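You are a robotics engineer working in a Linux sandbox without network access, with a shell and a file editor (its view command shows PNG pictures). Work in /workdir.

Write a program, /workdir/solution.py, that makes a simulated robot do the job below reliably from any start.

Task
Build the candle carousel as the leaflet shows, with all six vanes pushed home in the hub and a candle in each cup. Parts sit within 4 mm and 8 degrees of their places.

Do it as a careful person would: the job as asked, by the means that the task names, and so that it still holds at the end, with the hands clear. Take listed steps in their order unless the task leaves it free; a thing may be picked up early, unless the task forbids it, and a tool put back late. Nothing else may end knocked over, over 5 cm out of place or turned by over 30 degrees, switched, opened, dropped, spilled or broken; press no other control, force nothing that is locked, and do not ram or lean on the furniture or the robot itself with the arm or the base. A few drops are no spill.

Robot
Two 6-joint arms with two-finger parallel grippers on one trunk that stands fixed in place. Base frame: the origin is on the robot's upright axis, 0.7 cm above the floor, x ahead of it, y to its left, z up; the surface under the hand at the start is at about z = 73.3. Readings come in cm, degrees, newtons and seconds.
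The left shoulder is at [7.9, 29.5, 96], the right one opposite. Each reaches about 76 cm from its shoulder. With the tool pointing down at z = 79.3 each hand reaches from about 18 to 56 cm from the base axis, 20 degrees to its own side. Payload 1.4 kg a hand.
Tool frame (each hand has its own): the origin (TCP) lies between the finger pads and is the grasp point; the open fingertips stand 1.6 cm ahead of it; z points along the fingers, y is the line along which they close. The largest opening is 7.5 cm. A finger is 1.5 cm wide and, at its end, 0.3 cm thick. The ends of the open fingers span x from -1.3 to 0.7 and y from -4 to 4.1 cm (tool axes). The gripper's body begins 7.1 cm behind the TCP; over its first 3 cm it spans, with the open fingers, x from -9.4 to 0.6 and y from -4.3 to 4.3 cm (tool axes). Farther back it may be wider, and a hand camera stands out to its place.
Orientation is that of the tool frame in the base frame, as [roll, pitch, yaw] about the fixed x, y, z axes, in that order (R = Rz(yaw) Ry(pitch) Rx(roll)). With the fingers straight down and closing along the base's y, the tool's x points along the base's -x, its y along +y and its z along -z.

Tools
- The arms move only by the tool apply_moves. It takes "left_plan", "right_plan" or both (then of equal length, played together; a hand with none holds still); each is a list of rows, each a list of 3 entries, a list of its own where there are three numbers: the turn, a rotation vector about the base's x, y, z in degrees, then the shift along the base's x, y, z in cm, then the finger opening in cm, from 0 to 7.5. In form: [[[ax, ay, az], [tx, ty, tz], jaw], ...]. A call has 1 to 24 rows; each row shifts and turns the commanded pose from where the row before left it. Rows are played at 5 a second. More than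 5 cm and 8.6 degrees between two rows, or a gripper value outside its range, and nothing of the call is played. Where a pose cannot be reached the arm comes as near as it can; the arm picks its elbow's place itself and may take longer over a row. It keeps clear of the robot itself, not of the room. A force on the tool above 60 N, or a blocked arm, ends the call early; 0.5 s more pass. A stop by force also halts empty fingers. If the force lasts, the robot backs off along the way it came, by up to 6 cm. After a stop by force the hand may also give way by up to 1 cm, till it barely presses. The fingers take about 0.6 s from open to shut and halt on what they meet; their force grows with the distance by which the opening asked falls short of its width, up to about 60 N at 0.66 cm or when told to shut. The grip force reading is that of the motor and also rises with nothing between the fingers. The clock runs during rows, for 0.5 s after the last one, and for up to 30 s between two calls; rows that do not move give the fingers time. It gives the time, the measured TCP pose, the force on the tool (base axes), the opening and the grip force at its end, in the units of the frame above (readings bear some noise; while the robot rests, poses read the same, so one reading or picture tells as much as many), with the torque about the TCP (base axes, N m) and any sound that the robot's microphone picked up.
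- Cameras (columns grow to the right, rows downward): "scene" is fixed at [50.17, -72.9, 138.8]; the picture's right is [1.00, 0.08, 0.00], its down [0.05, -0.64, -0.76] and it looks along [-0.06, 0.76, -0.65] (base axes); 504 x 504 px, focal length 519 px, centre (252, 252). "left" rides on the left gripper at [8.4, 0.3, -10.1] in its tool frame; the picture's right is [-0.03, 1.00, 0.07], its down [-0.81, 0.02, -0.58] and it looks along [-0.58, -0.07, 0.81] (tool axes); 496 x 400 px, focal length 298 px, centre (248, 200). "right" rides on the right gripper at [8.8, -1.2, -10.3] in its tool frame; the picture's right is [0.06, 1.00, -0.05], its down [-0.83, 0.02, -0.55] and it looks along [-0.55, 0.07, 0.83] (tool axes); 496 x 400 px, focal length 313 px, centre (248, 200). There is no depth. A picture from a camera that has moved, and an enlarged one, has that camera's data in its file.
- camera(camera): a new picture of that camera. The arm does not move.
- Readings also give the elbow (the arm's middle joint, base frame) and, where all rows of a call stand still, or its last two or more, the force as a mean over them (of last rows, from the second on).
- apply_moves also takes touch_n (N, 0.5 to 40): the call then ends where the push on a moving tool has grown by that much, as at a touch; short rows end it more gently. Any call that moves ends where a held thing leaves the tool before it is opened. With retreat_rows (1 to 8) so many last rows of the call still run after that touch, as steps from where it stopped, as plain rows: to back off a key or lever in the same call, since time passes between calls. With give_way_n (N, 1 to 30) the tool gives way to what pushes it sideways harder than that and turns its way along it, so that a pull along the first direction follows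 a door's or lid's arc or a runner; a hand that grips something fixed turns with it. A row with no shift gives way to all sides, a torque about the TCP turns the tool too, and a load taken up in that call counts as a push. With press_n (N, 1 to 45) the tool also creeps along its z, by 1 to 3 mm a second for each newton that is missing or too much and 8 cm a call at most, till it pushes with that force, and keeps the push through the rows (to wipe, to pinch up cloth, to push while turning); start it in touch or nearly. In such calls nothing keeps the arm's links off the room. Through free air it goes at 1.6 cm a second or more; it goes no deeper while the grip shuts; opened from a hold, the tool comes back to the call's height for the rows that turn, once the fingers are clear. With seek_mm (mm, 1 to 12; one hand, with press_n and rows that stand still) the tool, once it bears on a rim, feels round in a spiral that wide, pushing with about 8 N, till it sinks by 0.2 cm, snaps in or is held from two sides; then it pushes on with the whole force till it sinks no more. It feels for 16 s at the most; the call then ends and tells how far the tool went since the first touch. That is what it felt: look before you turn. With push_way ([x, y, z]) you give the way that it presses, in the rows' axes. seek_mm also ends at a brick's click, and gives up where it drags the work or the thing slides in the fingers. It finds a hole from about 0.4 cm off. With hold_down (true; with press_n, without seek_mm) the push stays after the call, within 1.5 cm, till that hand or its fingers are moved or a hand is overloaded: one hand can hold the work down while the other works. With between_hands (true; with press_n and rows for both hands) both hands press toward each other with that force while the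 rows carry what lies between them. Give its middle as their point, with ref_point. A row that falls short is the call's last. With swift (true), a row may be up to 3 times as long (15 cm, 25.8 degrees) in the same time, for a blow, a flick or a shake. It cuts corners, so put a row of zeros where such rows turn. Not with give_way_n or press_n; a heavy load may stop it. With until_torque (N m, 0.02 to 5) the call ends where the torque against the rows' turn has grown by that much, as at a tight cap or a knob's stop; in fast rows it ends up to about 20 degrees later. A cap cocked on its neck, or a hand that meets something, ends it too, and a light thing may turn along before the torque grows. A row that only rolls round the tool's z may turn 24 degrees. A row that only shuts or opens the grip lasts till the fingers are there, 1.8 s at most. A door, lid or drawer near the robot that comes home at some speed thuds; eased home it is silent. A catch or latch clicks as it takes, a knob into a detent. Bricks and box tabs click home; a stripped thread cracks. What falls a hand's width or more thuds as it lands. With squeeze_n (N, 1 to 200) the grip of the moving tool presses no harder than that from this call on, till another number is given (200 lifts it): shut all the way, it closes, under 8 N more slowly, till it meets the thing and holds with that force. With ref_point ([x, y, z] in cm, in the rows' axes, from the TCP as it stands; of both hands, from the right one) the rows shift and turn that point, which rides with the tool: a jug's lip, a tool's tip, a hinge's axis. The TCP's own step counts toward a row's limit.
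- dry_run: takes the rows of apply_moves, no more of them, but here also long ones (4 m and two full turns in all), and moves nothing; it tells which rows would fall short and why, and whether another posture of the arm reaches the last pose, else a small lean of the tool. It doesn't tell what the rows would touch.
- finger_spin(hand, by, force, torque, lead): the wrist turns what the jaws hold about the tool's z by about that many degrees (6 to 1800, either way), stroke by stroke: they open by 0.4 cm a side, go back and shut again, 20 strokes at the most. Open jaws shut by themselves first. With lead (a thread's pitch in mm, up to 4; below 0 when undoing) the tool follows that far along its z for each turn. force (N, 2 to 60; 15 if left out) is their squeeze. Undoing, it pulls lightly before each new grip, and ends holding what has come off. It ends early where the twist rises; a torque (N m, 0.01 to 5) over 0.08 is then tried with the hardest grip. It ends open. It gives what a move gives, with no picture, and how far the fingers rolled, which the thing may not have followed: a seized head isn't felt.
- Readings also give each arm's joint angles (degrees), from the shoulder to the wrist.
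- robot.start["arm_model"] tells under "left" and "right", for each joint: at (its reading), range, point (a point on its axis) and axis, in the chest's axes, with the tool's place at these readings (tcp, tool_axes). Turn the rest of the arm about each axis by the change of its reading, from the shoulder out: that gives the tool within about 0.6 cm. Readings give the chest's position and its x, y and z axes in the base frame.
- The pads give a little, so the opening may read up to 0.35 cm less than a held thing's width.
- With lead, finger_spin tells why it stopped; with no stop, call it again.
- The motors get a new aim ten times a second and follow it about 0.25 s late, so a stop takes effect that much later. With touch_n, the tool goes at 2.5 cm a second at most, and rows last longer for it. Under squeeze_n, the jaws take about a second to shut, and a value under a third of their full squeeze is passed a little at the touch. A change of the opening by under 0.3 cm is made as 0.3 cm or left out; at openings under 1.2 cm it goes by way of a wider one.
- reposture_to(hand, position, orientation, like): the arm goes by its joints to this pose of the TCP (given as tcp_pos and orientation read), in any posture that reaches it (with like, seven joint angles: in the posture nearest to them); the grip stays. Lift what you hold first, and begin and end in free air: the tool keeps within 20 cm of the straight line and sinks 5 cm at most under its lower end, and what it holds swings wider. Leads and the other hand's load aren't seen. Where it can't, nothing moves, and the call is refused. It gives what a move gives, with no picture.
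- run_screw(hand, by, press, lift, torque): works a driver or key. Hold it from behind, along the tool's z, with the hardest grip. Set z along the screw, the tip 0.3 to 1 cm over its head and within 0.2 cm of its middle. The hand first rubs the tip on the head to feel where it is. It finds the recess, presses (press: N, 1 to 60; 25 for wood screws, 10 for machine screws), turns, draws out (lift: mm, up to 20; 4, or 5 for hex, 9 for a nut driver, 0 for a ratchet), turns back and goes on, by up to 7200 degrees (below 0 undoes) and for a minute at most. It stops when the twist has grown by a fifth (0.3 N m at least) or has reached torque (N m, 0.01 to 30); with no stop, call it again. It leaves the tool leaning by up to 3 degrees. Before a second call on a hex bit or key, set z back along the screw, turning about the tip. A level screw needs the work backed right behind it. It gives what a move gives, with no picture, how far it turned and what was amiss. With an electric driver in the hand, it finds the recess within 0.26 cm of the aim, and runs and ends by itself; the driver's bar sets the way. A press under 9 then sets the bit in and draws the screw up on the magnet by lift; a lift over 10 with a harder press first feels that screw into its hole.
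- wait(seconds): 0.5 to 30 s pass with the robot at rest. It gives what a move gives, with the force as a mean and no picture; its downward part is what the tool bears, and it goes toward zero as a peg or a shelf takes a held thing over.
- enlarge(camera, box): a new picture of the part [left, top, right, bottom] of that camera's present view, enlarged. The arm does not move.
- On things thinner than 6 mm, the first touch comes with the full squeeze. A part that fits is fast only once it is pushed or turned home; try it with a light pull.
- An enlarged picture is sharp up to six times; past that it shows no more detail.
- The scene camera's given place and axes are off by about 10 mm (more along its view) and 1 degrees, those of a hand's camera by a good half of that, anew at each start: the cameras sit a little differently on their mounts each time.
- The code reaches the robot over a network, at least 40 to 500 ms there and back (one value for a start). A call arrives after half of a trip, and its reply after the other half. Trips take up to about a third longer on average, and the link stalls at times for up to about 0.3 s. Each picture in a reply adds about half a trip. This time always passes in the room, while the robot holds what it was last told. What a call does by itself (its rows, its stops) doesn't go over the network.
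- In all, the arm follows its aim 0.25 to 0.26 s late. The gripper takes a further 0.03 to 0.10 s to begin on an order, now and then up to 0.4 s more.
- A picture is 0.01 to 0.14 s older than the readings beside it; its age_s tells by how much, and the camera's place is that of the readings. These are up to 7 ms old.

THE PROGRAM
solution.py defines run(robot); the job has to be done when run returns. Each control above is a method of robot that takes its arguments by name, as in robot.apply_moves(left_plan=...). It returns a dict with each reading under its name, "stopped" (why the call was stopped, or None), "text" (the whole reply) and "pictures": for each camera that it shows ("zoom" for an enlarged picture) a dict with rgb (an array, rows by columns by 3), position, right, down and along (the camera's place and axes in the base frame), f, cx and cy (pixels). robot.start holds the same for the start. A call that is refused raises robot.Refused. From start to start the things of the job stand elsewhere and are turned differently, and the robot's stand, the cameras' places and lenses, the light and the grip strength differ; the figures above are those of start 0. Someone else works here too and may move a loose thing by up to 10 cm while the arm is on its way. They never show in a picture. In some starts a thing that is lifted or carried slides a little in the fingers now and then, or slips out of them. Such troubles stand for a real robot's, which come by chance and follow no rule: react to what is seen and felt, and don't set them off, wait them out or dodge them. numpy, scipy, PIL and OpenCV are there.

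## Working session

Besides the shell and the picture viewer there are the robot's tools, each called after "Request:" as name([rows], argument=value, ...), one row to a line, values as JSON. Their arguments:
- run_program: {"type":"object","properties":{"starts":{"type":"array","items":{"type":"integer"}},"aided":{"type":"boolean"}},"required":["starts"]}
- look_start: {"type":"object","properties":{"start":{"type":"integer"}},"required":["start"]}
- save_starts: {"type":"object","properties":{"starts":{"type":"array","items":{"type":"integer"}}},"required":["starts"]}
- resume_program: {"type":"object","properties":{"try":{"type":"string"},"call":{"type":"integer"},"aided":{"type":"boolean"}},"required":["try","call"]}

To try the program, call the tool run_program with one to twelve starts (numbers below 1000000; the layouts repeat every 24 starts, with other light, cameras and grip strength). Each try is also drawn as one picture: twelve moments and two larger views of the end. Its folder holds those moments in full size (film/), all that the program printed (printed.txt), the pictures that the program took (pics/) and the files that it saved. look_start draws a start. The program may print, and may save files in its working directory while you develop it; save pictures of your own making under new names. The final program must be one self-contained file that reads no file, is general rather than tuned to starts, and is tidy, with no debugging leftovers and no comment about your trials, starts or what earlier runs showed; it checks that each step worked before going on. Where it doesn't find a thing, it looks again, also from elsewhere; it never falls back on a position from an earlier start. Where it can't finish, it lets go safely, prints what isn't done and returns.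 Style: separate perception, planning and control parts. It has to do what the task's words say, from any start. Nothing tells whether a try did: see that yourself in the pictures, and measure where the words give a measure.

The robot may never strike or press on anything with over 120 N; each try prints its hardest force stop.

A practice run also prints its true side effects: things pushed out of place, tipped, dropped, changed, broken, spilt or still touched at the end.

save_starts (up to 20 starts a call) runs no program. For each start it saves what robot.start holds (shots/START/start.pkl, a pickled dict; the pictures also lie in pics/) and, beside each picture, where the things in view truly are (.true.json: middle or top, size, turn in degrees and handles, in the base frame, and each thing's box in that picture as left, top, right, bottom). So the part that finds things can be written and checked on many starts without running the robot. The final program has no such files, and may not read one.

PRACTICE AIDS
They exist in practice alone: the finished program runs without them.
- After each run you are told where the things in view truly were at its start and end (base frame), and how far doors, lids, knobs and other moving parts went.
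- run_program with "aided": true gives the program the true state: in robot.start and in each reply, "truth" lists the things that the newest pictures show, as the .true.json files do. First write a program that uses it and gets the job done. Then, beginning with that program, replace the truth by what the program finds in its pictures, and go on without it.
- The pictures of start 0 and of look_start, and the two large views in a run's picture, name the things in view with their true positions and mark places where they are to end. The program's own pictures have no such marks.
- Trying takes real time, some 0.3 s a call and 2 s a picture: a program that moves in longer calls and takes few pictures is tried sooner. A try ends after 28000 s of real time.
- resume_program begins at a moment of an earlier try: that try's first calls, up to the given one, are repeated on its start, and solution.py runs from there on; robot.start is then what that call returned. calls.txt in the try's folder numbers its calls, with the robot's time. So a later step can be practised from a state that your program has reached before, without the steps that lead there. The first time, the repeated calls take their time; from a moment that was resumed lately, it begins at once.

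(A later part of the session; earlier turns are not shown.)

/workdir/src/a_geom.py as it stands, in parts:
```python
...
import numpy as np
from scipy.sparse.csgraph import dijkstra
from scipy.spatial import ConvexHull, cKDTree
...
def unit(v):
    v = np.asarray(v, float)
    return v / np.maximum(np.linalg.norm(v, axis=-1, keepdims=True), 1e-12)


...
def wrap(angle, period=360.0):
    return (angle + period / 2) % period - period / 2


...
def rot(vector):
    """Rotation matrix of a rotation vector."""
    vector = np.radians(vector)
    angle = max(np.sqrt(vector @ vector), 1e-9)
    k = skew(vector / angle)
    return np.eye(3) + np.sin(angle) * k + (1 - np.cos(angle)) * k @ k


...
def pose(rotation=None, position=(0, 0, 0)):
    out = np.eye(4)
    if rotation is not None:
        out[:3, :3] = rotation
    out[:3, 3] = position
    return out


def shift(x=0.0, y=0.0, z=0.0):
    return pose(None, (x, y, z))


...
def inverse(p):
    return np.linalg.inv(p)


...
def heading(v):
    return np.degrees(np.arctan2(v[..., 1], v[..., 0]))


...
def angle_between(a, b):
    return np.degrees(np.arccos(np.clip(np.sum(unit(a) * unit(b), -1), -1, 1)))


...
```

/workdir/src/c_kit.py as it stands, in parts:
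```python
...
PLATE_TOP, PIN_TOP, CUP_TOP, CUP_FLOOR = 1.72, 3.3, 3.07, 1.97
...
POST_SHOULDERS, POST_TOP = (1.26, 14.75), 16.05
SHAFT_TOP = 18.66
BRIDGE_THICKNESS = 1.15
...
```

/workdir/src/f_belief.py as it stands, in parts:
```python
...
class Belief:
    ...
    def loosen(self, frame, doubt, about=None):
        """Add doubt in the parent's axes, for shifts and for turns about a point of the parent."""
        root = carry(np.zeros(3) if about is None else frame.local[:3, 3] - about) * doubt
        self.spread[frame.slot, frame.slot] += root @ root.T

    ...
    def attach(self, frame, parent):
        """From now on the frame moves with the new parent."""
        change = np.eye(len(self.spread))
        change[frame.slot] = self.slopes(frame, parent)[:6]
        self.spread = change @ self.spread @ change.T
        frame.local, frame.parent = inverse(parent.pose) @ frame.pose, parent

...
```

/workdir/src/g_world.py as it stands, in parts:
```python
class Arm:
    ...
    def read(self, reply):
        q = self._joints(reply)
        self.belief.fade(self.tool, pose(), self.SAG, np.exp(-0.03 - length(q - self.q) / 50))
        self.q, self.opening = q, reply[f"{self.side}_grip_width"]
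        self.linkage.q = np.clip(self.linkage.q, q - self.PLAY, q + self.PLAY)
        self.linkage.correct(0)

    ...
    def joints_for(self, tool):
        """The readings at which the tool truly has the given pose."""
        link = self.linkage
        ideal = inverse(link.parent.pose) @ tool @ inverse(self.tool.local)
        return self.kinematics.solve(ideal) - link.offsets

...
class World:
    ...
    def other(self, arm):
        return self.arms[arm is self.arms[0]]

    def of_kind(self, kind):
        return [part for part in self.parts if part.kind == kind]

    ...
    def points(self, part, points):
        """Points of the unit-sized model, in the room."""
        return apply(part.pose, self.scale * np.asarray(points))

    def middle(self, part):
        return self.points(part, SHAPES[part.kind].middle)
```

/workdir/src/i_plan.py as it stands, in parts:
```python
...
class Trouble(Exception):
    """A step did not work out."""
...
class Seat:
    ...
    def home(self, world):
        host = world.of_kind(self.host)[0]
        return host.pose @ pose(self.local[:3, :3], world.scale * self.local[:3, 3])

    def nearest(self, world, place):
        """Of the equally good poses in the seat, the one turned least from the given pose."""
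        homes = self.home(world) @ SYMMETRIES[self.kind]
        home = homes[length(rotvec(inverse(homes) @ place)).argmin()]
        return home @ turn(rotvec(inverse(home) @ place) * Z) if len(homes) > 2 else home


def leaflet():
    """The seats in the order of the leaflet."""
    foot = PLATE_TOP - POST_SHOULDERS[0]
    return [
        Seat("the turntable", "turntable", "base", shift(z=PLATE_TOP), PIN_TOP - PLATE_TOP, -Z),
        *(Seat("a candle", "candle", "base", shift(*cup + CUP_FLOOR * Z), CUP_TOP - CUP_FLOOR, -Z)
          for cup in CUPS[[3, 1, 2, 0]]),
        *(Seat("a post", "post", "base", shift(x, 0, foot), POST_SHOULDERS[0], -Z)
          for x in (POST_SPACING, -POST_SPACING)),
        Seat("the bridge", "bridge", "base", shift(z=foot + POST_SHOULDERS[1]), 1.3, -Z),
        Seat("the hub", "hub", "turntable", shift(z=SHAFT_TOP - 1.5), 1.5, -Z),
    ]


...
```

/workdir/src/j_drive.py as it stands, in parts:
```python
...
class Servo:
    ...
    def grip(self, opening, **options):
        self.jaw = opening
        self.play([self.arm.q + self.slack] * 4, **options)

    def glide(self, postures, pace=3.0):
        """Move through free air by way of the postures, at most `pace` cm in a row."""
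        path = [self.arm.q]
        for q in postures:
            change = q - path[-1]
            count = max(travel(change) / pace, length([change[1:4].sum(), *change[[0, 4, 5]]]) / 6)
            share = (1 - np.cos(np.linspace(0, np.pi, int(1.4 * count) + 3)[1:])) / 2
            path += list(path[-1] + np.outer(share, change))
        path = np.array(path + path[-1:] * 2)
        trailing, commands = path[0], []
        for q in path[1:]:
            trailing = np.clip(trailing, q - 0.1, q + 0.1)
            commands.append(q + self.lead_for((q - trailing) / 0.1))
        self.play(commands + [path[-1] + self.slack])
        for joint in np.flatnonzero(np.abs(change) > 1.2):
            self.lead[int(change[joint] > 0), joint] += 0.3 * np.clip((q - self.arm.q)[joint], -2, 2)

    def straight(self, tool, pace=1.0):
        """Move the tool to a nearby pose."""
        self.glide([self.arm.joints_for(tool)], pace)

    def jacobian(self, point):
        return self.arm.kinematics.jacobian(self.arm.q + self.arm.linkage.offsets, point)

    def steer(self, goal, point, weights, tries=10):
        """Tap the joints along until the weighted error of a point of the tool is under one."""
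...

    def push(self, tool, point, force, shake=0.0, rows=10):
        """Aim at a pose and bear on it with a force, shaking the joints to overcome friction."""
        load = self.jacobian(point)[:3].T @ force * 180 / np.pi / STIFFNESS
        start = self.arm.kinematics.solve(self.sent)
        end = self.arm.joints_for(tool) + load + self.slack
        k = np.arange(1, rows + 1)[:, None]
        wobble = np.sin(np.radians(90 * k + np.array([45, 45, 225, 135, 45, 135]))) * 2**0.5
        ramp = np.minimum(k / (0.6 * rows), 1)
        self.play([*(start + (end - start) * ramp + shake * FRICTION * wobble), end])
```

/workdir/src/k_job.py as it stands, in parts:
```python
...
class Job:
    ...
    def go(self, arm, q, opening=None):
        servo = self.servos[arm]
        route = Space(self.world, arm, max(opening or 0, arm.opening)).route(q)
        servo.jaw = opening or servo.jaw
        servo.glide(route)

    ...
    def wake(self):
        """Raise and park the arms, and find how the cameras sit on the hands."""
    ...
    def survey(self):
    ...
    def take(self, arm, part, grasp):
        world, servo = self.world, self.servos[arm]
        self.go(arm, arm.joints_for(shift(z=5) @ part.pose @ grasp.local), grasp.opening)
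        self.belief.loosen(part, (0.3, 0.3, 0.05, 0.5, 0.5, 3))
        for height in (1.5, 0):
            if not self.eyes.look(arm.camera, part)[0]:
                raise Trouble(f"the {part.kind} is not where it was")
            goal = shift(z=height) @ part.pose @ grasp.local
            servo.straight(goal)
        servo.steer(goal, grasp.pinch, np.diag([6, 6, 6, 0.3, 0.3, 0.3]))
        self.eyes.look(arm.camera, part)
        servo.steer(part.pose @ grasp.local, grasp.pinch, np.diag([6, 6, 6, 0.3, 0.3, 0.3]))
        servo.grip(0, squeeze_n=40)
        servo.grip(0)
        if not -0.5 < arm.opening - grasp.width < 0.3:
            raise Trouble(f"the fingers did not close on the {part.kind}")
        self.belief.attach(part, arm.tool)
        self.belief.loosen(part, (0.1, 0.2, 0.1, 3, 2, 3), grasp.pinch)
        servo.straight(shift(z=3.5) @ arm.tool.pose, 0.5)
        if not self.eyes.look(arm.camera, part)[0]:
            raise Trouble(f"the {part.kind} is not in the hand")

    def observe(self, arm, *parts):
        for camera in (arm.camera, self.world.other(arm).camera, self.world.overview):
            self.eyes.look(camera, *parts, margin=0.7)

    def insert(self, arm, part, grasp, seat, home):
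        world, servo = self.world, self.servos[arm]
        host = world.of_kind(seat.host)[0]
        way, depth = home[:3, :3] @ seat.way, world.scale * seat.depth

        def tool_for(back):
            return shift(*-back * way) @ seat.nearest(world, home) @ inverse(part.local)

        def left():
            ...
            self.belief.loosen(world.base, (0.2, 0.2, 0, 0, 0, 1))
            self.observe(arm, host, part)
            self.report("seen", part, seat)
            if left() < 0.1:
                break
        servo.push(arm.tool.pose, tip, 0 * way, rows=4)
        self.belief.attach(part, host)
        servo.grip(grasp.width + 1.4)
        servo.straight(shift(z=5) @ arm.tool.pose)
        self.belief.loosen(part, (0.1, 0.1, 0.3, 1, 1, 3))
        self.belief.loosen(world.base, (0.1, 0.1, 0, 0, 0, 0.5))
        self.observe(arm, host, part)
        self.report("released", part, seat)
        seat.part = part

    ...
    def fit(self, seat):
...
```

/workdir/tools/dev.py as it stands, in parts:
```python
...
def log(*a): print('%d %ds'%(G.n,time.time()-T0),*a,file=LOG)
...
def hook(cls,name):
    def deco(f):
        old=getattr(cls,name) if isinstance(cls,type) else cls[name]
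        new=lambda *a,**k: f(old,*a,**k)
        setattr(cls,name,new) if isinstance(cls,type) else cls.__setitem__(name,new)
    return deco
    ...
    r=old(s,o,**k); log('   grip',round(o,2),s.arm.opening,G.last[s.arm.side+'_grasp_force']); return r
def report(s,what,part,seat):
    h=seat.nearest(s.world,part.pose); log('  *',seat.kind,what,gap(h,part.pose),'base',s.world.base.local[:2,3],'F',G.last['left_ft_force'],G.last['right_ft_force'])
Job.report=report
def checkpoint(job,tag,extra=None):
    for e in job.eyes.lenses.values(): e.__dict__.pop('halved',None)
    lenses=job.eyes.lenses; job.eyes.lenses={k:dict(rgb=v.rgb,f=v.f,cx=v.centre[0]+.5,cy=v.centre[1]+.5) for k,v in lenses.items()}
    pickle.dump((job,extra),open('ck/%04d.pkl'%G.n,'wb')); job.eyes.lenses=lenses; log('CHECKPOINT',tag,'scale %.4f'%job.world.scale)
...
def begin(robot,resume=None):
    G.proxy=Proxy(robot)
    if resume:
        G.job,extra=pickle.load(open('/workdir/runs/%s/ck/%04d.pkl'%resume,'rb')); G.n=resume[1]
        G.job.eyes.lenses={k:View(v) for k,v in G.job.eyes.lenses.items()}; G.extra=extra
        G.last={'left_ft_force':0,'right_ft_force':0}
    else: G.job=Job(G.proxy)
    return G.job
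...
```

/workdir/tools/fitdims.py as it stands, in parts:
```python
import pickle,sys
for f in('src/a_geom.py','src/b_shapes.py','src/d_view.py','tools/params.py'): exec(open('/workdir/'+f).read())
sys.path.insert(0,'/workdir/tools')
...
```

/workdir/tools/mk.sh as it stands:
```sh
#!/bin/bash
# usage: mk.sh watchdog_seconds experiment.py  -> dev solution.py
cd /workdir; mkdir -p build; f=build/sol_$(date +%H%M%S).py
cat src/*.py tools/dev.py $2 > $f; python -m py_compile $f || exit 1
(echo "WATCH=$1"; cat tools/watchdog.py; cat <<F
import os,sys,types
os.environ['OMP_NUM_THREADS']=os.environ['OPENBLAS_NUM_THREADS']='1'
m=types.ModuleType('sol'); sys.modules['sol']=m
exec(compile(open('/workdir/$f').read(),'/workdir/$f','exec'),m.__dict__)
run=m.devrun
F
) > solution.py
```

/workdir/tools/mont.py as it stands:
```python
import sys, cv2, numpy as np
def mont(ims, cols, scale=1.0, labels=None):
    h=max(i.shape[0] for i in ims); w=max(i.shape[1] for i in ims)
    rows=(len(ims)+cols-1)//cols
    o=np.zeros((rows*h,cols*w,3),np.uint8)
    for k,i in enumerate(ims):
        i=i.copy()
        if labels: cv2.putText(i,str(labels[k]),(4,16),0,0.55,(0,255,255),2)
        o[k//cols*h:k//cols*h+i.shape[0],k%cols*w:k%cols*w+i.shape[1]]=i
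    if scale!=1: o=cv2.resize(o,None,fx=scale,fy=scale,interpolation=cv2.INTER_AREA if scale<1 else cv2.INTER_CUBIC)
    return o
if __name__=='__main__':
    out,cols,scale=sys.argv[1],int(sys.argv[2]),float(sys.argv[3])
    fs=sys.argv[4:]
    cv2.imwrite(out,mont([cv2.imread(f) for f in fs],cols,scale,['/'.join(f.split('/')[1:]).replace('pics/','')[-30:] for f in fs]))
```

Request:
run_program(starts=[7], aided=true)

```text
start 7: the program ran to its end; ended at 289 s after 196 calls; force stops 0; side effects: the hand isn't clear of fir candle3; picture: runs/014_start7/film.png
truly, at the start (base frame, cm): carousel turntable middle [52.6, 28.6, 84.8], turned 144.0 degrees; carousel post middle [53.9, 47.3, 83.8], turned -117.0 degrees; carousel post middle [54.4, 41.5, 83.8], turned -165.0 degrees; carousel bridge middle [37.0, 40.8, 76.0], turned 90.0 degrees; vane hub middle [41.6, 29.9, 77.8], turned 98.0 degrees; carousel vane middle [40.4, -6.6, 77.4], turned 14.0 degrees; carousel vane middle [54.9, -1.5, 76.1], turned -164.0 degrees; carousel vane middle [66.5, -15.5, 75.4], turned -121.0 degrees; carousel vane middle [42.3, -26.5, 76.2], turned -101.0 degrees; carousel vane middle [49.8, -20.8, 77.3], turned -85.0 degrees; carousel vane middle [58.5, -20.1, 77.3], turned -85.0 degrees; carousel candle middle [42.7, 48.7, 78.1], turned -122.0 degrees; carousel candle middle [45.6, 47.9, 78.1], turned 171.0 degrees; carousel candle middle [41.9, 36.3, 78.1], turned 167.0 degrees; carousel candle middle [36.0, 10.7, 78.1], turned -119.0 degrees; carousel project board middle [47.2, 11.4, 75.9], turned -85.0 degrees
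truly, at the end (base frame, cm): carousel turntable middle [50.1, 11.6, 86.8], turned 107.0 degrees; carousel post middle [53.9, 47.3, 83.8], turned -117.0 degrees; carousel post middle [54.4, 41.5, 83.8], turned -165.0 degrees; carousel bridge middle [37.0, 40.8, 76.0], turned 90.0 degrees; vane hub middle [41.6, 29.9, 77.8], turned 98.0 degrees; carousel vane middle [40.4, -6.6, 77.4], turned 15.0 degrees; carousel vane middle [54.9, -1.5, 76.1], turned -164.0 degrees; carousel vane middle [66.6, -15.5, 75.4], turned -121.0 degrees; carousel vane middle [42.3, -26.5, 76.2], turned -101.0 degrees; carousel vane middle [49.8, -20.8, 77.3], turned -85.0 degrees; carousel vane middle [58.5, -20.1, 77.3], turned -85.0 degrees; carousel candle middle [42.7, 48.7, 78.1], turned -122.0 degrees; carousel candle middle [45.6, 47.9, 78.1], turned 171.0 degrees; carousel candle middle [55.6, 7.4, 80.5], turned 149.0 degrees; carousel candle middle [55.6, 17.1, 80.1], turned -111.0 degrees; carousel base middle [50.1, 11.7, 77.1], turned -85.0 degrees
```

```bash
cd /workdir && grep -v "see .*True\|glide" runs/014*/log.txt | cut -c1-330 | head -70
```

```text
6 9s mount left [-0.16  0.61  0.15 -0.33  0.72 -0.43] q0.97
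12 17s mount right [ 0.14 -0.45 -0.31  0.15  0.66  0.97] q0.89
16 29s discover scene 16 missing []
22 45s     see left bridge None q1.00 n20 s1 [-0.04  0.28 -0.31  1.35 -0.74 -0.61]
25 50s     see left vane None q1.00 n13 s0 [ 0.01  0.    0.01 -0.08  0.08  0.1 ]
32 65s     see right vane None q0.87 n16 s0 [ 0.02  0.03  0.01 -0.01  0.01 -0.01]
40 80s truth-est tu[0.6 0.3 0.4] po[0.5 0.2 0.6] po[0.6 0.2 0.5] hu[0.6 0.2 0.3] br[0.5 0.2 0.4] va[0.6 0.1 0.4] va[0.6 0.2 0.4] va[0.6 0.2 0.4] va[0.7 0.2 0.4] va[0.7 0.  0.3] va[0.7 0.1 0.4] ca[0.6 0.3 0.3] ca[0.6 0.3 0.5] ca[0.5 0.2 0.3] ca[0.5 0.2 0.5]
40 80s [-0.19  0.51  0.24  2.17  0.34  1.8 ] [ 0.67  0.1  -0.29]
40 80s [-0.62  0.5   1.15 -1.31 -0.38 -2.4 ] [-0.62  0.17  0.08]
40 80s CHECKPOINT the turntable scale 0.9979
51 93s    steer 4 True 1.6->0.7 [-0.02 -0.01  0.11 -0.01 -0.49  0.06]
52 93s    steer 0 True 0.8->0.8 [-0.07 -0.    0.11  0.   -0.52  0.06]
53 96s    grip 0 0.51 34.2
54 100s    grip 0 0.51 34.1
64 118s    steer 3 True 1.4->1.0 [ 0.13 -0.11  0.24 -0.12 -0.43 -0.05]
75 133s    steer 8 True 6.1->0.6 [ 0.07 -0.02  0.11 -0.   -0.35  0.03]
78 136s    steer 0 True 0.7->0.7 [ 0.08 -0.05  0.14 -0.1  -0.32  0.09]
79 141s   * turntable entered [ 0.01  0.01  0.85  0.21  0.6  -0.  ] base [-0.03  0.04] F [-1.1, -0.1, -2.1] [2.2, 0.4, 1.3]
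80 149s   * turntable pushed 0 [-0.01 -0.01  0.19 -0.18 -0.12  0.  ] base [-0.03  0.04] F [-0.9, -0.5, 0.7] [1.6, 0.0, 2.3]
83 151s   * turntable seen [ 0.05 -0.02  0.31 -0.16 -0.28  0.  ] base [-0.03  0.03] F [-0.9, -0.5, 0.7] [1.6, 0.0, 2.3]
84 160s   * turntable pushed 4 [ 0.04  0.06  0.29  0.02 -0.16 -0.  ] base [-0.03  0.03] F [-0.4, -0.9, 5.6] [1.8, 1.0, 0.9]
87 163s   * turntable seen [ 0.04 -0.01  0.32 -0.07 -0.16  0.  ] base [-0.04  0.03] F [-0.4, -0.9, 5.6] [1.8, 1.0, 0.9]
88 171s   * turntable pushed 10 [ 0.05 -0.01  0.21 -0.03 -0.07  0.  ] base [-0.04  0.03] F [0.9, -1.0, 11.4] [0.9, 0.9, 2.4]
91 174s   * turntable seen [ 0.04 -0.01  0.31 -0.05 -0.11  0.  ] base [-0.04  0.03] F [0.9, -1.0, 11.4] [0.9, 0.9, 2.4]
93 180s    grip 1.96 2.0 0.1
97 184s   * turntable released [ 0.04 -0.03  0.35  0.08 -0.08 -0.  ] base [-0.02  0.04] F [3.8, -1.3, 2.1] [1.5, 0.0, 1.3]
97 184s truth-est ba[0.7 0.1 0.4] tu[0.7 0.  0.3] po[0.5 0.1 0.5] po[0.6 0.1 0.4] hu[0.6 0.  0.3] br[ 0.5 -0.   0.3] va[ 0.7 -0.   0.3] va[0.8 0.1 0.4] va[0.7 0.1 0.4] va[0.8 0.1 0.4] va[ 0.9 -0.1  0.3] va[0.8 0.1 0.4] ca[0.6 0.1 0.3] ca[0.5 0.1 0.4] ca[ 0.6 -0.   0.2] ca[ 0.5 -0.   0.4]
97 184s CHECKPOINT a candle scale 0.9997
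104 195s    steer 1 True 1.1->0.6 [-0.04 -0.06 -0.06 -0.6  -0.3   0.11]
105 195s    steer 0 True 0.6->0.6 [-0.03 -0.05 -0.08 -0.56 -0.1   0.11]
106 197s    grip 0 1.63 34.0
107 199s    grip 0 1.63 34.1
116 234s    steer 0 True 0.9->0.9 [-0.11 -0.13 -0.23  0.04  0.06 -0.32]
120 238s    steer 1 True 5.0->0.6 [-0.3   0.14 -0.92  0.71  0.27 -0.11]
123 240s    steer 0 True 1.0->1.0 [-0.31  0.15 -0.93  0.72  0.39 -0.13]
124 246s   * candle entered [ 0.36 -0.13  1.25 -0.4   0.08  0.  ] base [-0.02  0.03] F [2.7, -1.2, 1.1] [-2.5, -0.7, -1.0]
125 255s   * candle pushed 0 [ 0.12 -0.02  0.84 -0.61 -0.26  0.  ] base [-0.02  0.03] F [1.9, -0.6, 3.7] [-2.7, 0.2, -1.4]
128 258s   * candle seen [ 0.26 -0.12  1.09 -0.55 -0.7   0.  ] base [-0.03  0.02] F [1.9, -0.6, 3.7] [-2.7, 0.2, -1.4]
129 267s   * candle pushed 4 [ 0.26 -0.14  1.   -0.61 -0.69  0.  ] base [-0.03  0.02] F [-1.9, 0.0, 6.7] [-2.8, -0.2, -0.2]
132 270s   * candle seen [ 0.26 -0.14  1.09 -0.68 -0.9   0.  ] base [-0.02  0.03] F [-1.9, 0.0, 6.7] [-2.8, -0.2, -0.2]
133 279s   * candle pushed 10 [ 0.16 -0.21  0.98 -0.59 -0.55  0.  ] base [-0.02  0.03] F [-4.6, 2.3, 11.8] [-2.9, -0.4, -1.5]
136 282s   * candle seen [ 0.25 -0.15  1.09 -0.43 -0.55  0.  ] base [-0.01  0.02] F [-4.6, 2.3, 11.8] [-2.9, -0.4, -1.5]
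138 291s    grip 3.14 3.12 0.0
140 294s     see left base False q0.39 n106 s3 [ 0.01  0.13  0.14 -0.08 -0.55  0.34]
141 295s     see right candle False q0.29 n80 s19 [ 0.06 -0.55  0.1   0.2  -0.68  1.14]
142 296s   * candle released [ 0.17 -0.27  0.35 -6.14 -1.52  0.03] base [-0.02  0.03] F [4.9, -2.3, 1.8] [-2.0, -0.3, -2.0]
142 296s truth-est ba[0.6 0.1 0.5] tu[0.6 0.  0.4] po[0.3 0.  0.6] po[0.4 0.  0.5] hu[ 0.5 -0.   0.4] br[ 0.4 -0.1  0.4] va[0.7 0.  0.5] va[0.7 0.1 0.5] va[0.6 0.1 0.5] va[0.8 0.2 0.5] va[0.9 0.  0.4] va[0.7 0.2 0.6] ca[-0.3  0.3  0.6] ca[0.4 0.  0.5] ca[ 0.6 -0.   0.3] ca[ 0.4 -0.1  0.6]
142 296s CHECKPOINT a candle scale 1.0016
150 308s    steer 1 True 2.1->1.0 [-0.08 -0.02 -0.14 -0.   -0.18 -0.11]
157 314s    steer 6 True 1.4->1.1 [-0.    0.   -0.19  0.13 -0.37 -0.04]
158 315s    grip 0 1.63 32.6
159 317s    grip 0 1.63 34.0
172 349s    steer 5 True 3.3->0.8 [ 0.16  0.19  0.   -0.01 -0.09  0.28]
178 356s    steer 3 True 6.7->0.9 [-0.29  0.08 -0.71 -0.54  0.63 -0.05]
181 357s    steer 0 True 0.4->0.4 [-0.24  0.07 -0.66 -0.59  0.61 -0.03]
182 363s   * candle entered [ 0.01 -0.01  0.83  0.86  0.33 -0.  ] base [-0.01  0.04] F [3.5, -1.3, 1.2] [-1.3, -0.1, -1.0]
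183 373s   * candle pushed 0 [-0.08 -0.06  0.17  0.54 -0.07 -0.  ] base [-0.01  0.04] F [4.1, -0.7, 1.9] [-0.2, -0.4, -0.8]
186 376s   * candle seen [-0.04  0.    0.22  1.5   1.28 -0.01] base [-0.01  0.04] F [4.1, -0.7, 1.9] [-0.2, -0.4, -0.8]
187 387s   * candle pushed 4 [-0.16 -0.08 -0.22  0.89  0.1  -0.  ] base [-0.01  0.04] F [1.7, -0.8, 5.3] [-0.5, -0.1, -1.6]
190 390s   * candle seen [-0.06  0.   -0.12  1.57  1.07 -0.01] base [-0.    0.04] F [1.7, -0.8, 5.3] [-0.5, -0.1, -1.6]
192 399s    grip 3.14 3.12 0.0
196 402s   * candle released [ 0.03 -0.02  0.03  0.41 -1.3  -0.  ] base [-0.    0.05] F [-3.9, 1.7, -1.0] [-1.1, 0.3, -0.6]
196 402s truth-est ba[0.6 0.1 0.5] tu[0.5 0.  0.4] po[ 0.2 -0.1  0.6] po[ 0.3 -0.1  0.5] hu[ 0.4 -0.1  0.4] br[ 0.4 -0.2  0.4] va[0.7 0.  0.5] va[0.7 0.2 0.5] va[0.6 0.1 0.5] va[0.7 0.3 0.5] va[0.9 0.1 0.4] va[0.7 0.2 0.6] ca[-0.4  0.3  0.7] ca[ 0.3 -0.1  0.5] ca[0.5 0.  0.5] ca[ 0.3 -0.2  0.5]
196 402s CHECKPOINT end scale 1.0038
196 402s END cpu 29 wait 375
```

```bash
cd /workdir && grep -E "^(79|1[01][0-9]|12[0-4]|182) " runs/014*/log.txt | cut -c1-200; cd runs/014*/o; python ../../../tools/mont.py /workdir/v/a.png 4 0.8 0052* 0056* 0076* 0077* 0078* 0105* 0121* 0122*
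```

```text
79 141s    glide left 1 [49.18 11.7  92.88] q [-23.  37.  66.  56.  -2.   0.] err [ 0.   -0.34  0.    0.5   0.    0.  ]
79 141s   * turntable entered [ 0.01  0.01  0.85  0.21  0.6  -0.  ] base [-0.03  0.04] F [-1.1, -0.1, -2.1] [2.2, 0.4, 1.3]
100 191s     see left candle True q0.99 n102 s1 [ 0.27 -0.07  0.03  0.04 -0.28 -0.21]
101 192s    glide left 1 [40.86 36.35 80.4 ] q [ 11.  21. 122.  15.  -4.   9.] err [ 0.16 -0.08  0.03 -0.04 -0.24 -0.05]
102 193s     see left candle True q0.99 n99 s1 [ 0.01  0.04  0.06  0.24 -0.01 -0.02]
103 194s    glide left 1 [40.94 36.32 78.93] q [ 11.  23. 122.  12.  -4.   9.] err [ 0.09 -0.18  0.35 -0.47  0.04 -0.09]
104 195s    steer 1 True 1.1->0.6 [-0.04 -0.06 -0.06 -0.6  -0.3   0.11]
105 195s     see left candle True q0.99 n100 s1 [ 0.02 -0.01 -0.01  0.21 -0.05  0.07]
105 195s    steer 0 True 0.6->0.6 [-0.03 -0.05 -0.08 -0.56 -0.1   0.11]
106 197s    grip 0 1.63 34.0
107 199s    grip 0 1.63 34.1
108 204s    glide left 1 [40.84 36.48 82.06] q [ 11.  19. 119.  20.  -3.   9.] err [ 0.06 -0.72  0.34 -0.03 -0.    0.11]
109 205s     see left candle True q0.96 n56 s1 [ 0.04 -0.08  0.01 -0.19  0.01  0.07]
112 229s    glide left 3 [55.73  7.28 84.9 ] q [-25.  61.  40.  57.   8. -25.] err [-0.32  0.57 -0.32  0.84 -0.04 -0.12]
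113 229s     see left base True q0.89 n130 s8 [-0.15  0.39  0.18 -0.14  0.13 -0.26]
113 229s     see left candle True q0.97 n56 s0 [ 0.   -0.01 -0.01  0.27 -0.04  0.15]
114 230s     see right base True q0.96 n365 s5 [ 0.15  0.    0.06  0.16 -0.05 -0.24]
114 230s     see right candle True q1.00 n46 s1 [ 0.05 -0.    0.   -0.06 -0.06  0.08]
115 231s     see scene base True q0.87 n173 s1 [ 0.02  0.07  0.05  0.02 -0.02 -0.04]
116 234s    glide left 1 [55.53  7.18 82.65] q [-26.  62.  42.  54.   8. -25.] err [-0.03 -0.1   0.25 -0.23 -0.04  0.14]
116 234s    steer 0 True 0.9->0.9 [-0.11 -0.13 -0.23  0.04  0.06 -0.32]
117 235s     see left base True q0.95 n123 s2 [-0.01 -0.07  0.01  0.06  0.01 -0.05]
117 235s     see left candle True q0.91 n55 s0 [-0.    0.    0.02 -0.09  0.02 -0.11]
118 236s     see right base True q0.97 n364 s2 [-0.    0.01 -0.01  0.14 -0.05 -0.1 ]
118 236s     see right candle True q1.00 n45 s2 [ 0.    0.04  0.01  0.02 -0.    0.07]
119 236s     see scene base True q0.85 n170 s0 [ 0.    0.    0.01  0.01 -0.01 -0.01]
120 238s    steer 1 True 5.0->0.6 [-0.3   0.14 -0.92  0.71  0.27 -0.11]
121 239s     see left base True q0.96 n118 s1 [ 0.01 -0.01 -0.02  0.14  0.03 -0.01]
121 239s     see left candle True q0.95 n54 s1 [-0.    0.01  0.01 -0.07 -0.02  0.02]
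122 240s     see right base True q0.97 n364 s1 [ 0.   -0.01 -0.01  0.11 -0.05 -0.05]
122 240s     see right candle True q1.00 n45 s0 [-0.01  0.01  0.   -0.02  0.01 -0.08]
123 240s     see scene base True q0.85 n171 s0 [ 0.    0.    0.01  0.01 -0.01 -0.01]
123 240s    steer 0 True 1.0->1.0 [-0.31  0.15 -0.93  0.72  0.39 -0.13]
124 246s    glide left 1 [55.76  6.95 81.98] q [-26.  64.  41.  54.   7. -25.] err [ 0.1  -0.06  1.3  -0.3  -0.1   0.  ]
124 246s   * candle entered [ 0.36 -0.13  1.25 -0.4   0.08  0.  ] base [-0.02  0.03] F [2.7, -1.2, 1.1] [-2.5, -0.7, -1.0]
182 363s    glide left 1 [54.79 17.24 81.74] q [-15.  63.  43.  62.  -2.   9.] err [ 0.   -0.04  0.3   0.    0.    0.  ]
182 363s   * candle entered [ 0.01 -0.01  0.83  0.86  0.33 -0.  ] base [-0.01  0.04] F [3.5, -1.3, 1.2] [-1.3, -0.1, -1.0]
```

View /workdir/v/a.png

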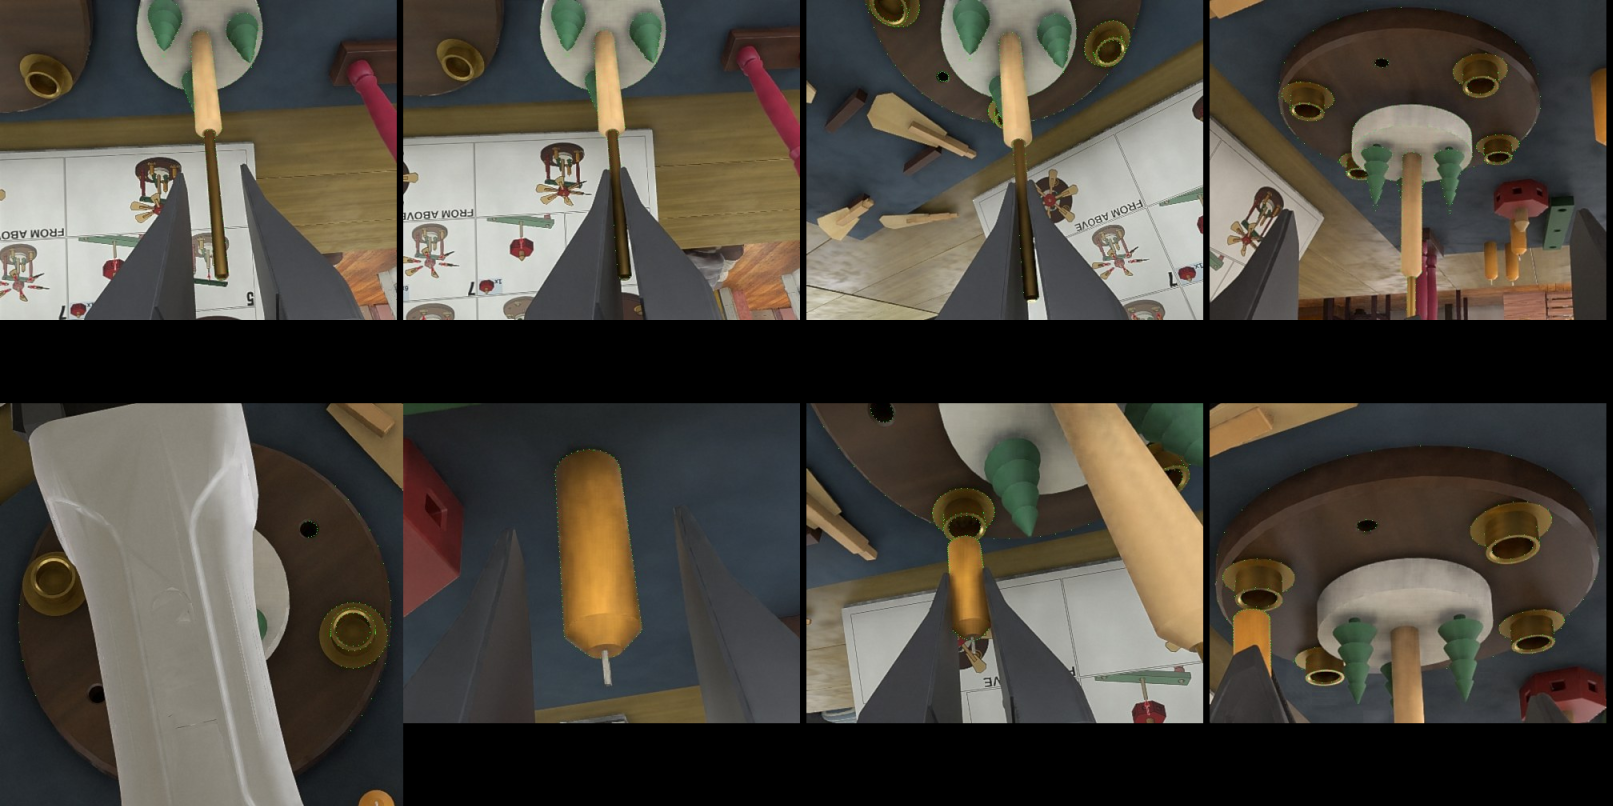

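```bash
cd /workdir && python - <<'E'
s=open('src/c_kit.py').read()
s=s.replace("SHAFT_TOP = 18.66","TURNTABLE_REST, SHAFT_TOP = 2.04, 18.66")
open('src/c_kit.py','w').write(s)
s=open('src/i_plan.py').read()
s=s.replace('shift(z=PLATE_TOP), PIN_TOP - PLATE_TOP, -Z)','shift(z=TURNTABLE_REST),\n             PIN_TOP - TURNTABLE_REST, -Z)')
open('src/i_plan.py','w').write(s)
s=open('src/j_drive.py').read()
s=s.replace("int(1.4 * count) + 3)[1:]","int(1.4 * count) + 2)[1:]").replace("shake=0.0, rows=10","shake=0.0, rows=8")
open('src/j_drive.py','w').write(s)
s=open('src/k_job.py').read()
s=s.replace("        servo.grip(0)\n","")
a=s.index("    def insert("); b=s.index("    def report")
s=s[:a]+'''    def jostled(self, part, grasp, amount=1.0):
        self.belief.loosen(part, amount * np.array((0.2, 0.03, 0.2, 1, 2, 1)), grasp.pinch)
        self.belief.loosen(self.world.base, amount * np.array((0.2, 0.2, 0, 0, 0, 1)))

    def enter(self, arm, part, grasp, mouth, way, guides, twist=0.2):
        """Bring the held part's origin to the pose `mouth()` and a little way through it."""
        servo = self.servos[arm]

        def goal(back):
            return shift(*-back * way) @ mouth() @ inverse(part.local)

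        def short():
            return (mouth() - part.pose)[:3, 3] @ way

        turning = 0.2 * np.eye(3) + twist * np.outer(way, way)
        for _ in range(4):
            servo.straight(goal(0.8))
            servo.steer(goal(0.7), part.local[:3, 3], np.diag([3, 3, 3, 1, 1, 0.5]))
            for back in (0.25, -0.4):
                self.observe(arm, *guides, part)
                arcs = servo.jacobian(part.local[:3, 3])[:3].T
                joint = np.abs(unit(arcs[:3]) @ way).argmax()
                across = np.eye(3) - np.outer(arcs[joint], way) / (arcs[joint] @ way)
                servo.steer(goal(0), part.local[:3, 3], block_diag(18 * across, turning))
                step = max(short() - back, 0) / (arcs[joint] @ way)
                servo.glide([arm.q + step * np.eye(6)[joint]], 0.4)
                self.report(f"at {back}", part, mouth())
            if short() > -0.25:
                servo.push(goal(-0.4), part.local[:3, 3], 1.5 * way, 1.5)
                self.jostled(part, grasp)
                self.observe(arm, *guides, part)
                self.report("shaken", part, mouth())
            if short() < -0.25:
                return
        raise Trouble(f"the {part.kind} does not go in")

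    def insert(self, arm, part, grasp, seat, home):
        world, servo = self.world, self.servos[arm]
        host = world.of_kind(seat.host)[0]
        way, depth = home[:3, :3] @ seat.way, world.scale * seat.depth

        def place(back=0.0):
            return shift(*-back * way) @ seat.nearest(world, home)

        def left():
            return (seat.home(world) - part.pose)[:3, 3] @ way

        def on_shaft():
            return pose(place()[:3, :3], world.points(world.of_kind("turntable")[0], SHAFT_TOP * Z))

        def on_posts():
            a, b = (world.points(post, POST_TOP * Z) for post in world.of_kind("post"))
            return pose(rot(wrap(heading(b - a) - heading(place()[:3, 0]), 180) * Z) @ place()[:3, :3],
                        (a + b) / 2)

        mouths = [(lambda: place(depth), [host], 0)]
        if part.kind == "bridge":
            mouths = [(on_shaft, world.of_kind("turntable") + world.of_kind("post"), 0.5),
                      (on_posts, world.of_kind("post"), 2)]
        self.go(arm, arm.joints_for(shift(*-2.5 * way) @ mouths[0][0]() @ inverse(part.local)))
        self.jostled(part, grasp, 0.5)
        self.observe(arm, *mouths[0][1], part)
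        for mouth, guides, twist in mouths:
            self.enter(arm, part, grasp, mouth, way, guides, twist)
        for force in (2, 6, 14):
            servo.push(place() @ inverse(part.local), part.local[:3, 3], force * way, 1.5)
            self.report(f"pushed {force}", part, place())
            self.jostled(part, grasp)
            self.observe(arm, host, part)
            self.report("seen", part, place())
        servo.push(arm.tool.pose, grasp.pinch, 0 * way, rows=3)
        self.belief.attach(part, host)
        servo.grip(grasp.width + 1.4)
        servo.straight(shift(z=5) @ arm.tool.pose, 1.5)
        self.belief.loosen(part, (0.1, 0.1, 0.3, 1, 1, 3))
        self.belief.loosen(world.base, (0.1, 0.1, 0, 0, 0, 0.5))
        self.observe(arm, host, part)
        self.report("released", part, place())
        seat.part = part

'''+s[b:]
s=s.replace("for camera in (arm.camera, self.world.other(arm).camera, self.world.overview):","for camera in (arm.camera, self.world.other(arm).camera):")
s=s.replace("arm.tool.pose, 0.5)","arm.tool.pose)")
open('src/k_job.py','w').write(s)
s=open('src/a_geom.py').read()
s=s.replace("from scipy.sparse","from scipy.linalg import block_diag\nfrom scipy.sparse")
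open('src/a_geom.py','w').write(s)
s=open('tools/dev.py').read()
s=s.replace("def report(s,what,part,seat):\n    h=seat.nearest(s.world,part.pose); log('  *',seat.kind,","def report(s,what,part,h):\n    log('  *',part.kind,")
s=s.replace("def report(","""@hook(Job,'take')
def _(old,s,arm,part,g,*a,**k):
    T=part.pose@g.local; log(' TAKE',arm.side,part.kind,s.world.middle(part),'cost %.1f'%g.cost,'tilt %.0f'%angle_between(T[:3,2],-Z),'yaw %.0f'%(heading(T[:3,1])-90),g.pinch); return old(s,arm,part,g,*a,**k)
def report(""")
open('tools/dev.py','w').write(s)
E
cat > /tmp/exp.py <<'E'
def experiment(robot):
    j=begin(robot); j.wake(); j.survey()
    for s in [j.seats[0]]+j.seats[5:]:
        checkpoint(j,s.name); j.fit(s)
    checkpoint(j,'end')
E
tools/mk.sh 1500 /tmp/exp.py
```

```text
(no output)
```

Request:
run_program(starts=[7,5,8], aided=true)

```text
start 7: the program ran to its end; ended at 429 s after 313 calls; force stops 0; side effects: fir bridge is still touched; fir stage is still touched; picture: runs/015_start7/film.png
truly, at the start (base frame, cm): carousel turntable middle [52.6, 28.6, 84.8], turned 144.0 degrees; carousel post middle [53.9, 47.3, 83.8], turned -117.0 degrees; carousel post middle [54.4, 41.5, 83.8], turned -165.0 degrees; carousel bridge middle [37.0, 40.8, 76.0], turned 90.0 degrees; vane hub middle [41.6, 29.9, 77.8], turned 98.0 degrees; carousel vane middle [40.4, -6.6, 77.4], turned 14.0 degrees; carousel vane middle [54.9, -1.5, 76.1], turned -164.0 degrees; carousel vane middle [66.5, -15.5, 75.4], turned -121.0 degrees; carousel vane middle [42.3, -26.5, 76.2], turned -101.0 degrees; carousel vane middle [49.8, -20.8, 77.3], turned -85.0 degrees; carousel vane middle [58.5, -20.1, 77.3], turned -85.0 degrees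; carousel candle middle [42.7, 48.7, 78.1], turned -122.0 degrees; carousel candle middle [45.6, 47.9, 78.1], turned 171.0 degrees; carousel candle middle [41.9, 36.3, 78.1], turned 167.0 degrees; carousel candle middle [36.0, 10.7, 78.1], turned -119.0 degrees; carousel project board middle [47.2, 11.4, 75.9], turned -85.0 degrees
truly, at the end (base frame, cm): carousel turntable middle [44.0, 11.4, 86.9], turned 96.0 degrees; carousel post middle [44.0, 18.5, 84.0], turned -163.0 degrees; carousel post middle [45.4, 4.6, 83.9], turned -166.0 degrees; carousel bridge middle [45.9, 11.8, 92.7], turned -84.0 degrees; vane hub middle [41.6, 29.9, 77.8], turned 98.0 degrees; carousel vane middle [40.4, -6.6, 77.4], turned 15.0 degrees; carousel vane middle [54.9, -1.5, 76.1], turned -164.0 degrees; carousel vane middle [66.6, -15.5, 75.4], turned -121.0 degrees; carousel vane middle [42.2, -26.5, 76.2], turned -101.0 degrees; carousel vane middle [49.8, -20.8, 77.3], turned -85.0 degrees; carousel vane middle [58.4, -20.1, 77.3], turned -85.0 degrees; carousel candle middle [42.7, 48.7, 78.1], turned -122.0 degrees; carousel candle middle [45.6, 47.9, 78.1], turned 171.0 degrees; carousel candle middle [41.9, 36.2, 78.1], turned 167.0 degrees; carousel candle middle [34.2, 10.6, 78.1], turned -126.0 degrees; carousel base middle [44.6, 11.5, 77.1], turned -84.0 degrees
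25.py", line 1538, in insert
    self.enter(arm, part, grasp, mouth, way, guides, twist)
    ~~~~~~~~~~^^^^^^^^^^^^^^^^^^^^^^^^^^^^^^^^^^^^^^^^^^^^^
  File "/workdir/build/sol_065825.py", line 1509, in enter
    raise Trouble(f"the {part.kind} does not go in")
sol.Trouble: the bridge does not go in

start 5: the program ran to its end; ended at 433 s after 298 calls; force stops 0; side effects: the hand isn't clear of fir post0; picture: runs/015_start5/film.png
truly, at the start (base frame, cm): carousel turntable middle [46.9, 18.3, 85.4], turned -168.0 degrees; carousel post middle [49.3, 36.3, 84.4], turned -168.0 degrees; carousel post middle [49.7, 30.4, 84.4], turned -115.0 degrees; carousel bridge middle [30.1, 4.9, 76.4], turned 94.0 degrees; vane hub middle [35.2, 18.2, 78.3], turned 178.0 degrees; carousel vane middle [29.7, -17.2, 76.5], turned -84.0 degrees; carousel vane middle [25.2, -3.4, 75.7], turned 83.0 degrees; carousel vane middle [49.0, -16.7, 76.5], turned 107.0 degrees; carousel vane middle [31.6, -32.0, 76.6], turned -60.0 degrees; carousel vane middle [39.5, -36.1, 76.5], turned -84.0 degrees; carousel vane middle [52.6, -35.9, 77.5], turned -92.0 degrees; carousel candle middle [29.5, 42.0, 77.7], turned 107.0 degrees; carousel candle middle [52.3, 38.3, 78.6], turned -155.0 degrees; carousel candle middle [27.3, 15.8, 78.6], turned -37.0 degrees; carousel candle middle [53.9, 28.1, 78.6], turned -73.0 degrees; carousel project board middle [41.8, -0.2, 76.2], turned -86.0 degrees
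truly, at the end (base frame, cm): carousel turntable middle [42.5, -4.6, 87.5], turned -170.0 degrees; carousel post middle [40.5, 1.6, 84.5], turned 167.0 degrees; carousel post middle [44.7, -11.9, 84.5], turned -115.0 degrees; carousel bridge middle [42.2, 7.9, 78.8], turned 92.0 degrees; vane hub middle [35.2, 18.2, 78.3], turned 178.0 degrees; carousel vane middle [25.2, -3.4, 75.7], turned 83.0 degrees; carousel vane middle [49.7, -19.5, 76.5], turned 112.0 degrees; carousel vane middle [31.5, -32.0, 76.6], turned -61.0 degrees; carousel vane middle [39.5, -36.2, 76.5], turned -84.0 degrees; carousel vane middle [52.6, -36.2, 77.4], turned -92.0 degrees; carousel candle middle [29.5, 42.0, 77.7], turned 107.0 degrees; carousel candle middle [52.3, 38.3, 78.6], turned -155.0 degrees; carousel candle middle [27.3, 15.8, 78.6], turned -37.0 degrees; carousel candle middle [53.9, 28.0, 78.6], turned -73.0 degrees; carousel base middle [42.6, -5.1, 77.5], turned -73.0 degrees; carousel project board middle [41.8, -0.2, 76.2], turned -86.0 degrees
    ~~~~~~~~~~^^^^^^^
  File "/workdir/build/sol_065825.py", line 1660, in experiment
    checkpoint(j,s.name); j.fit(s)
                          ~~~~~^^^
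  File "/workdir/build/sol_065825.py", line 1565, in fit
    raise Trouble(f"no way to grasp {seat.name}")
sol.Trouble: no way to grasp the hub

start 8: the program ran to its end; ended at 271 s after 178 calls; force stops 0; side effects: the hand isn't clear of fir post0; picture: runs/015_start8/film.png
truly, at the start (base frame, cm): carousel turntable middle [55.9, 17.8, 84.8], turned 150.0 degrees; carousel post middle [55.4, 35.7, 83.8], turned 3.0 degrees; carousel post middle [55.7, 29.9, 83.8], turned 92.0 degrees; carousel bridge middle [32.6, -6.5, 75.6], turned 94.0 degrees; vane hub middle [41.2, 14.1, 77.8], turned 130.0 degrees; carousel vane middle [40.5, -19.0, 77.2], turned -86.0 degrees; carousel vane middle [49.2, -18.4, 77.2], turned -86.0 degrees; carousel vane middle [66.2, -32.8, 75.2], turned -84.0 degrees; carousel vane middle [39.2, -33.2, 76.9], turned -152.0 degrees; carousel vane middle [50.1, -32.4, 77.2], turned -86.0 degrees; carousel vane middle [57.2, -34.8, 76.0], turned 111.0 degrees; carousel candle middle [30.6, 14.5, 77.2], turned -14.0 degrees; carousel candle middle [37.6, 36.1, 78.0], turned 2.0 degrees; carousel candle middle [57.4, 27.1, 78.0], turned 97.0 degrees; carousel candle middle [50.5, 24.3, 78.0], turned -164.0 degrees; carousel project board middle [48.0, -0.1, 75.8], turned -86.0 degrees
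truly, at the end (base frame, cm): carousel turntable middle [50.8, 0.1, 86.8], turned 130.0 degrees; carousel post middle [50.3, 7.1, 83.9], turned -21.0 degrees; carousel post middle [51.2, -6.8, 83.9], turned 80.0 degrees; carousel bridge middle [32.6, -6.5, 75.6], turned 94.0 degrees; vane hub middle [41.2, 14.1, 77.8], turned 130.0 degrees; carousel vane middle [40.5, -19.0, 77.2], turned -86.0 degrees; carousel vane middle [49.2, -18.4, 77.2], turned -86.0 degrees; carousel vane middle [66.2, -32.8, 75.2], turned -84.0 degrees; carousel vane middle [39.1, -33.2, 76.8], turned -152.0 degrees; carousel vane middle [50.1, -32.4, 77.2], turned -86.0 degrees; carousel vane middle [57.2, -34.8, 76.0], turned 111.0 degrees; carousel candle middle [30.6, 14.5, 77.2], turned -14.0 degrees; carousel candle middle [37.6, 36.1, 78.0], turned 2.0 degrees; carousel candle middle [57.4, 27.1, 78.0], turned 97.0 degrees; carousel candle middle [50.5, 24.3, 78.0], turned -164.0 degrees; carousel base middle [50.8, 0.1, 77.0], turned -86.0 degrees
 ~~~~~~~~~~^^^^^^^
  File "/workdir/build/sol_065825.py", line 1660, in experiment
    checkpoint(j,s.name); j.fit(s)
                          ~~~~~^^^
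  File "/workdir/build/sol_065825.py", line 1565, in fit
    raise Trouble(f"no way to grasp {seat.name}")
sol.Trouble: no way to grasp the bridge
```

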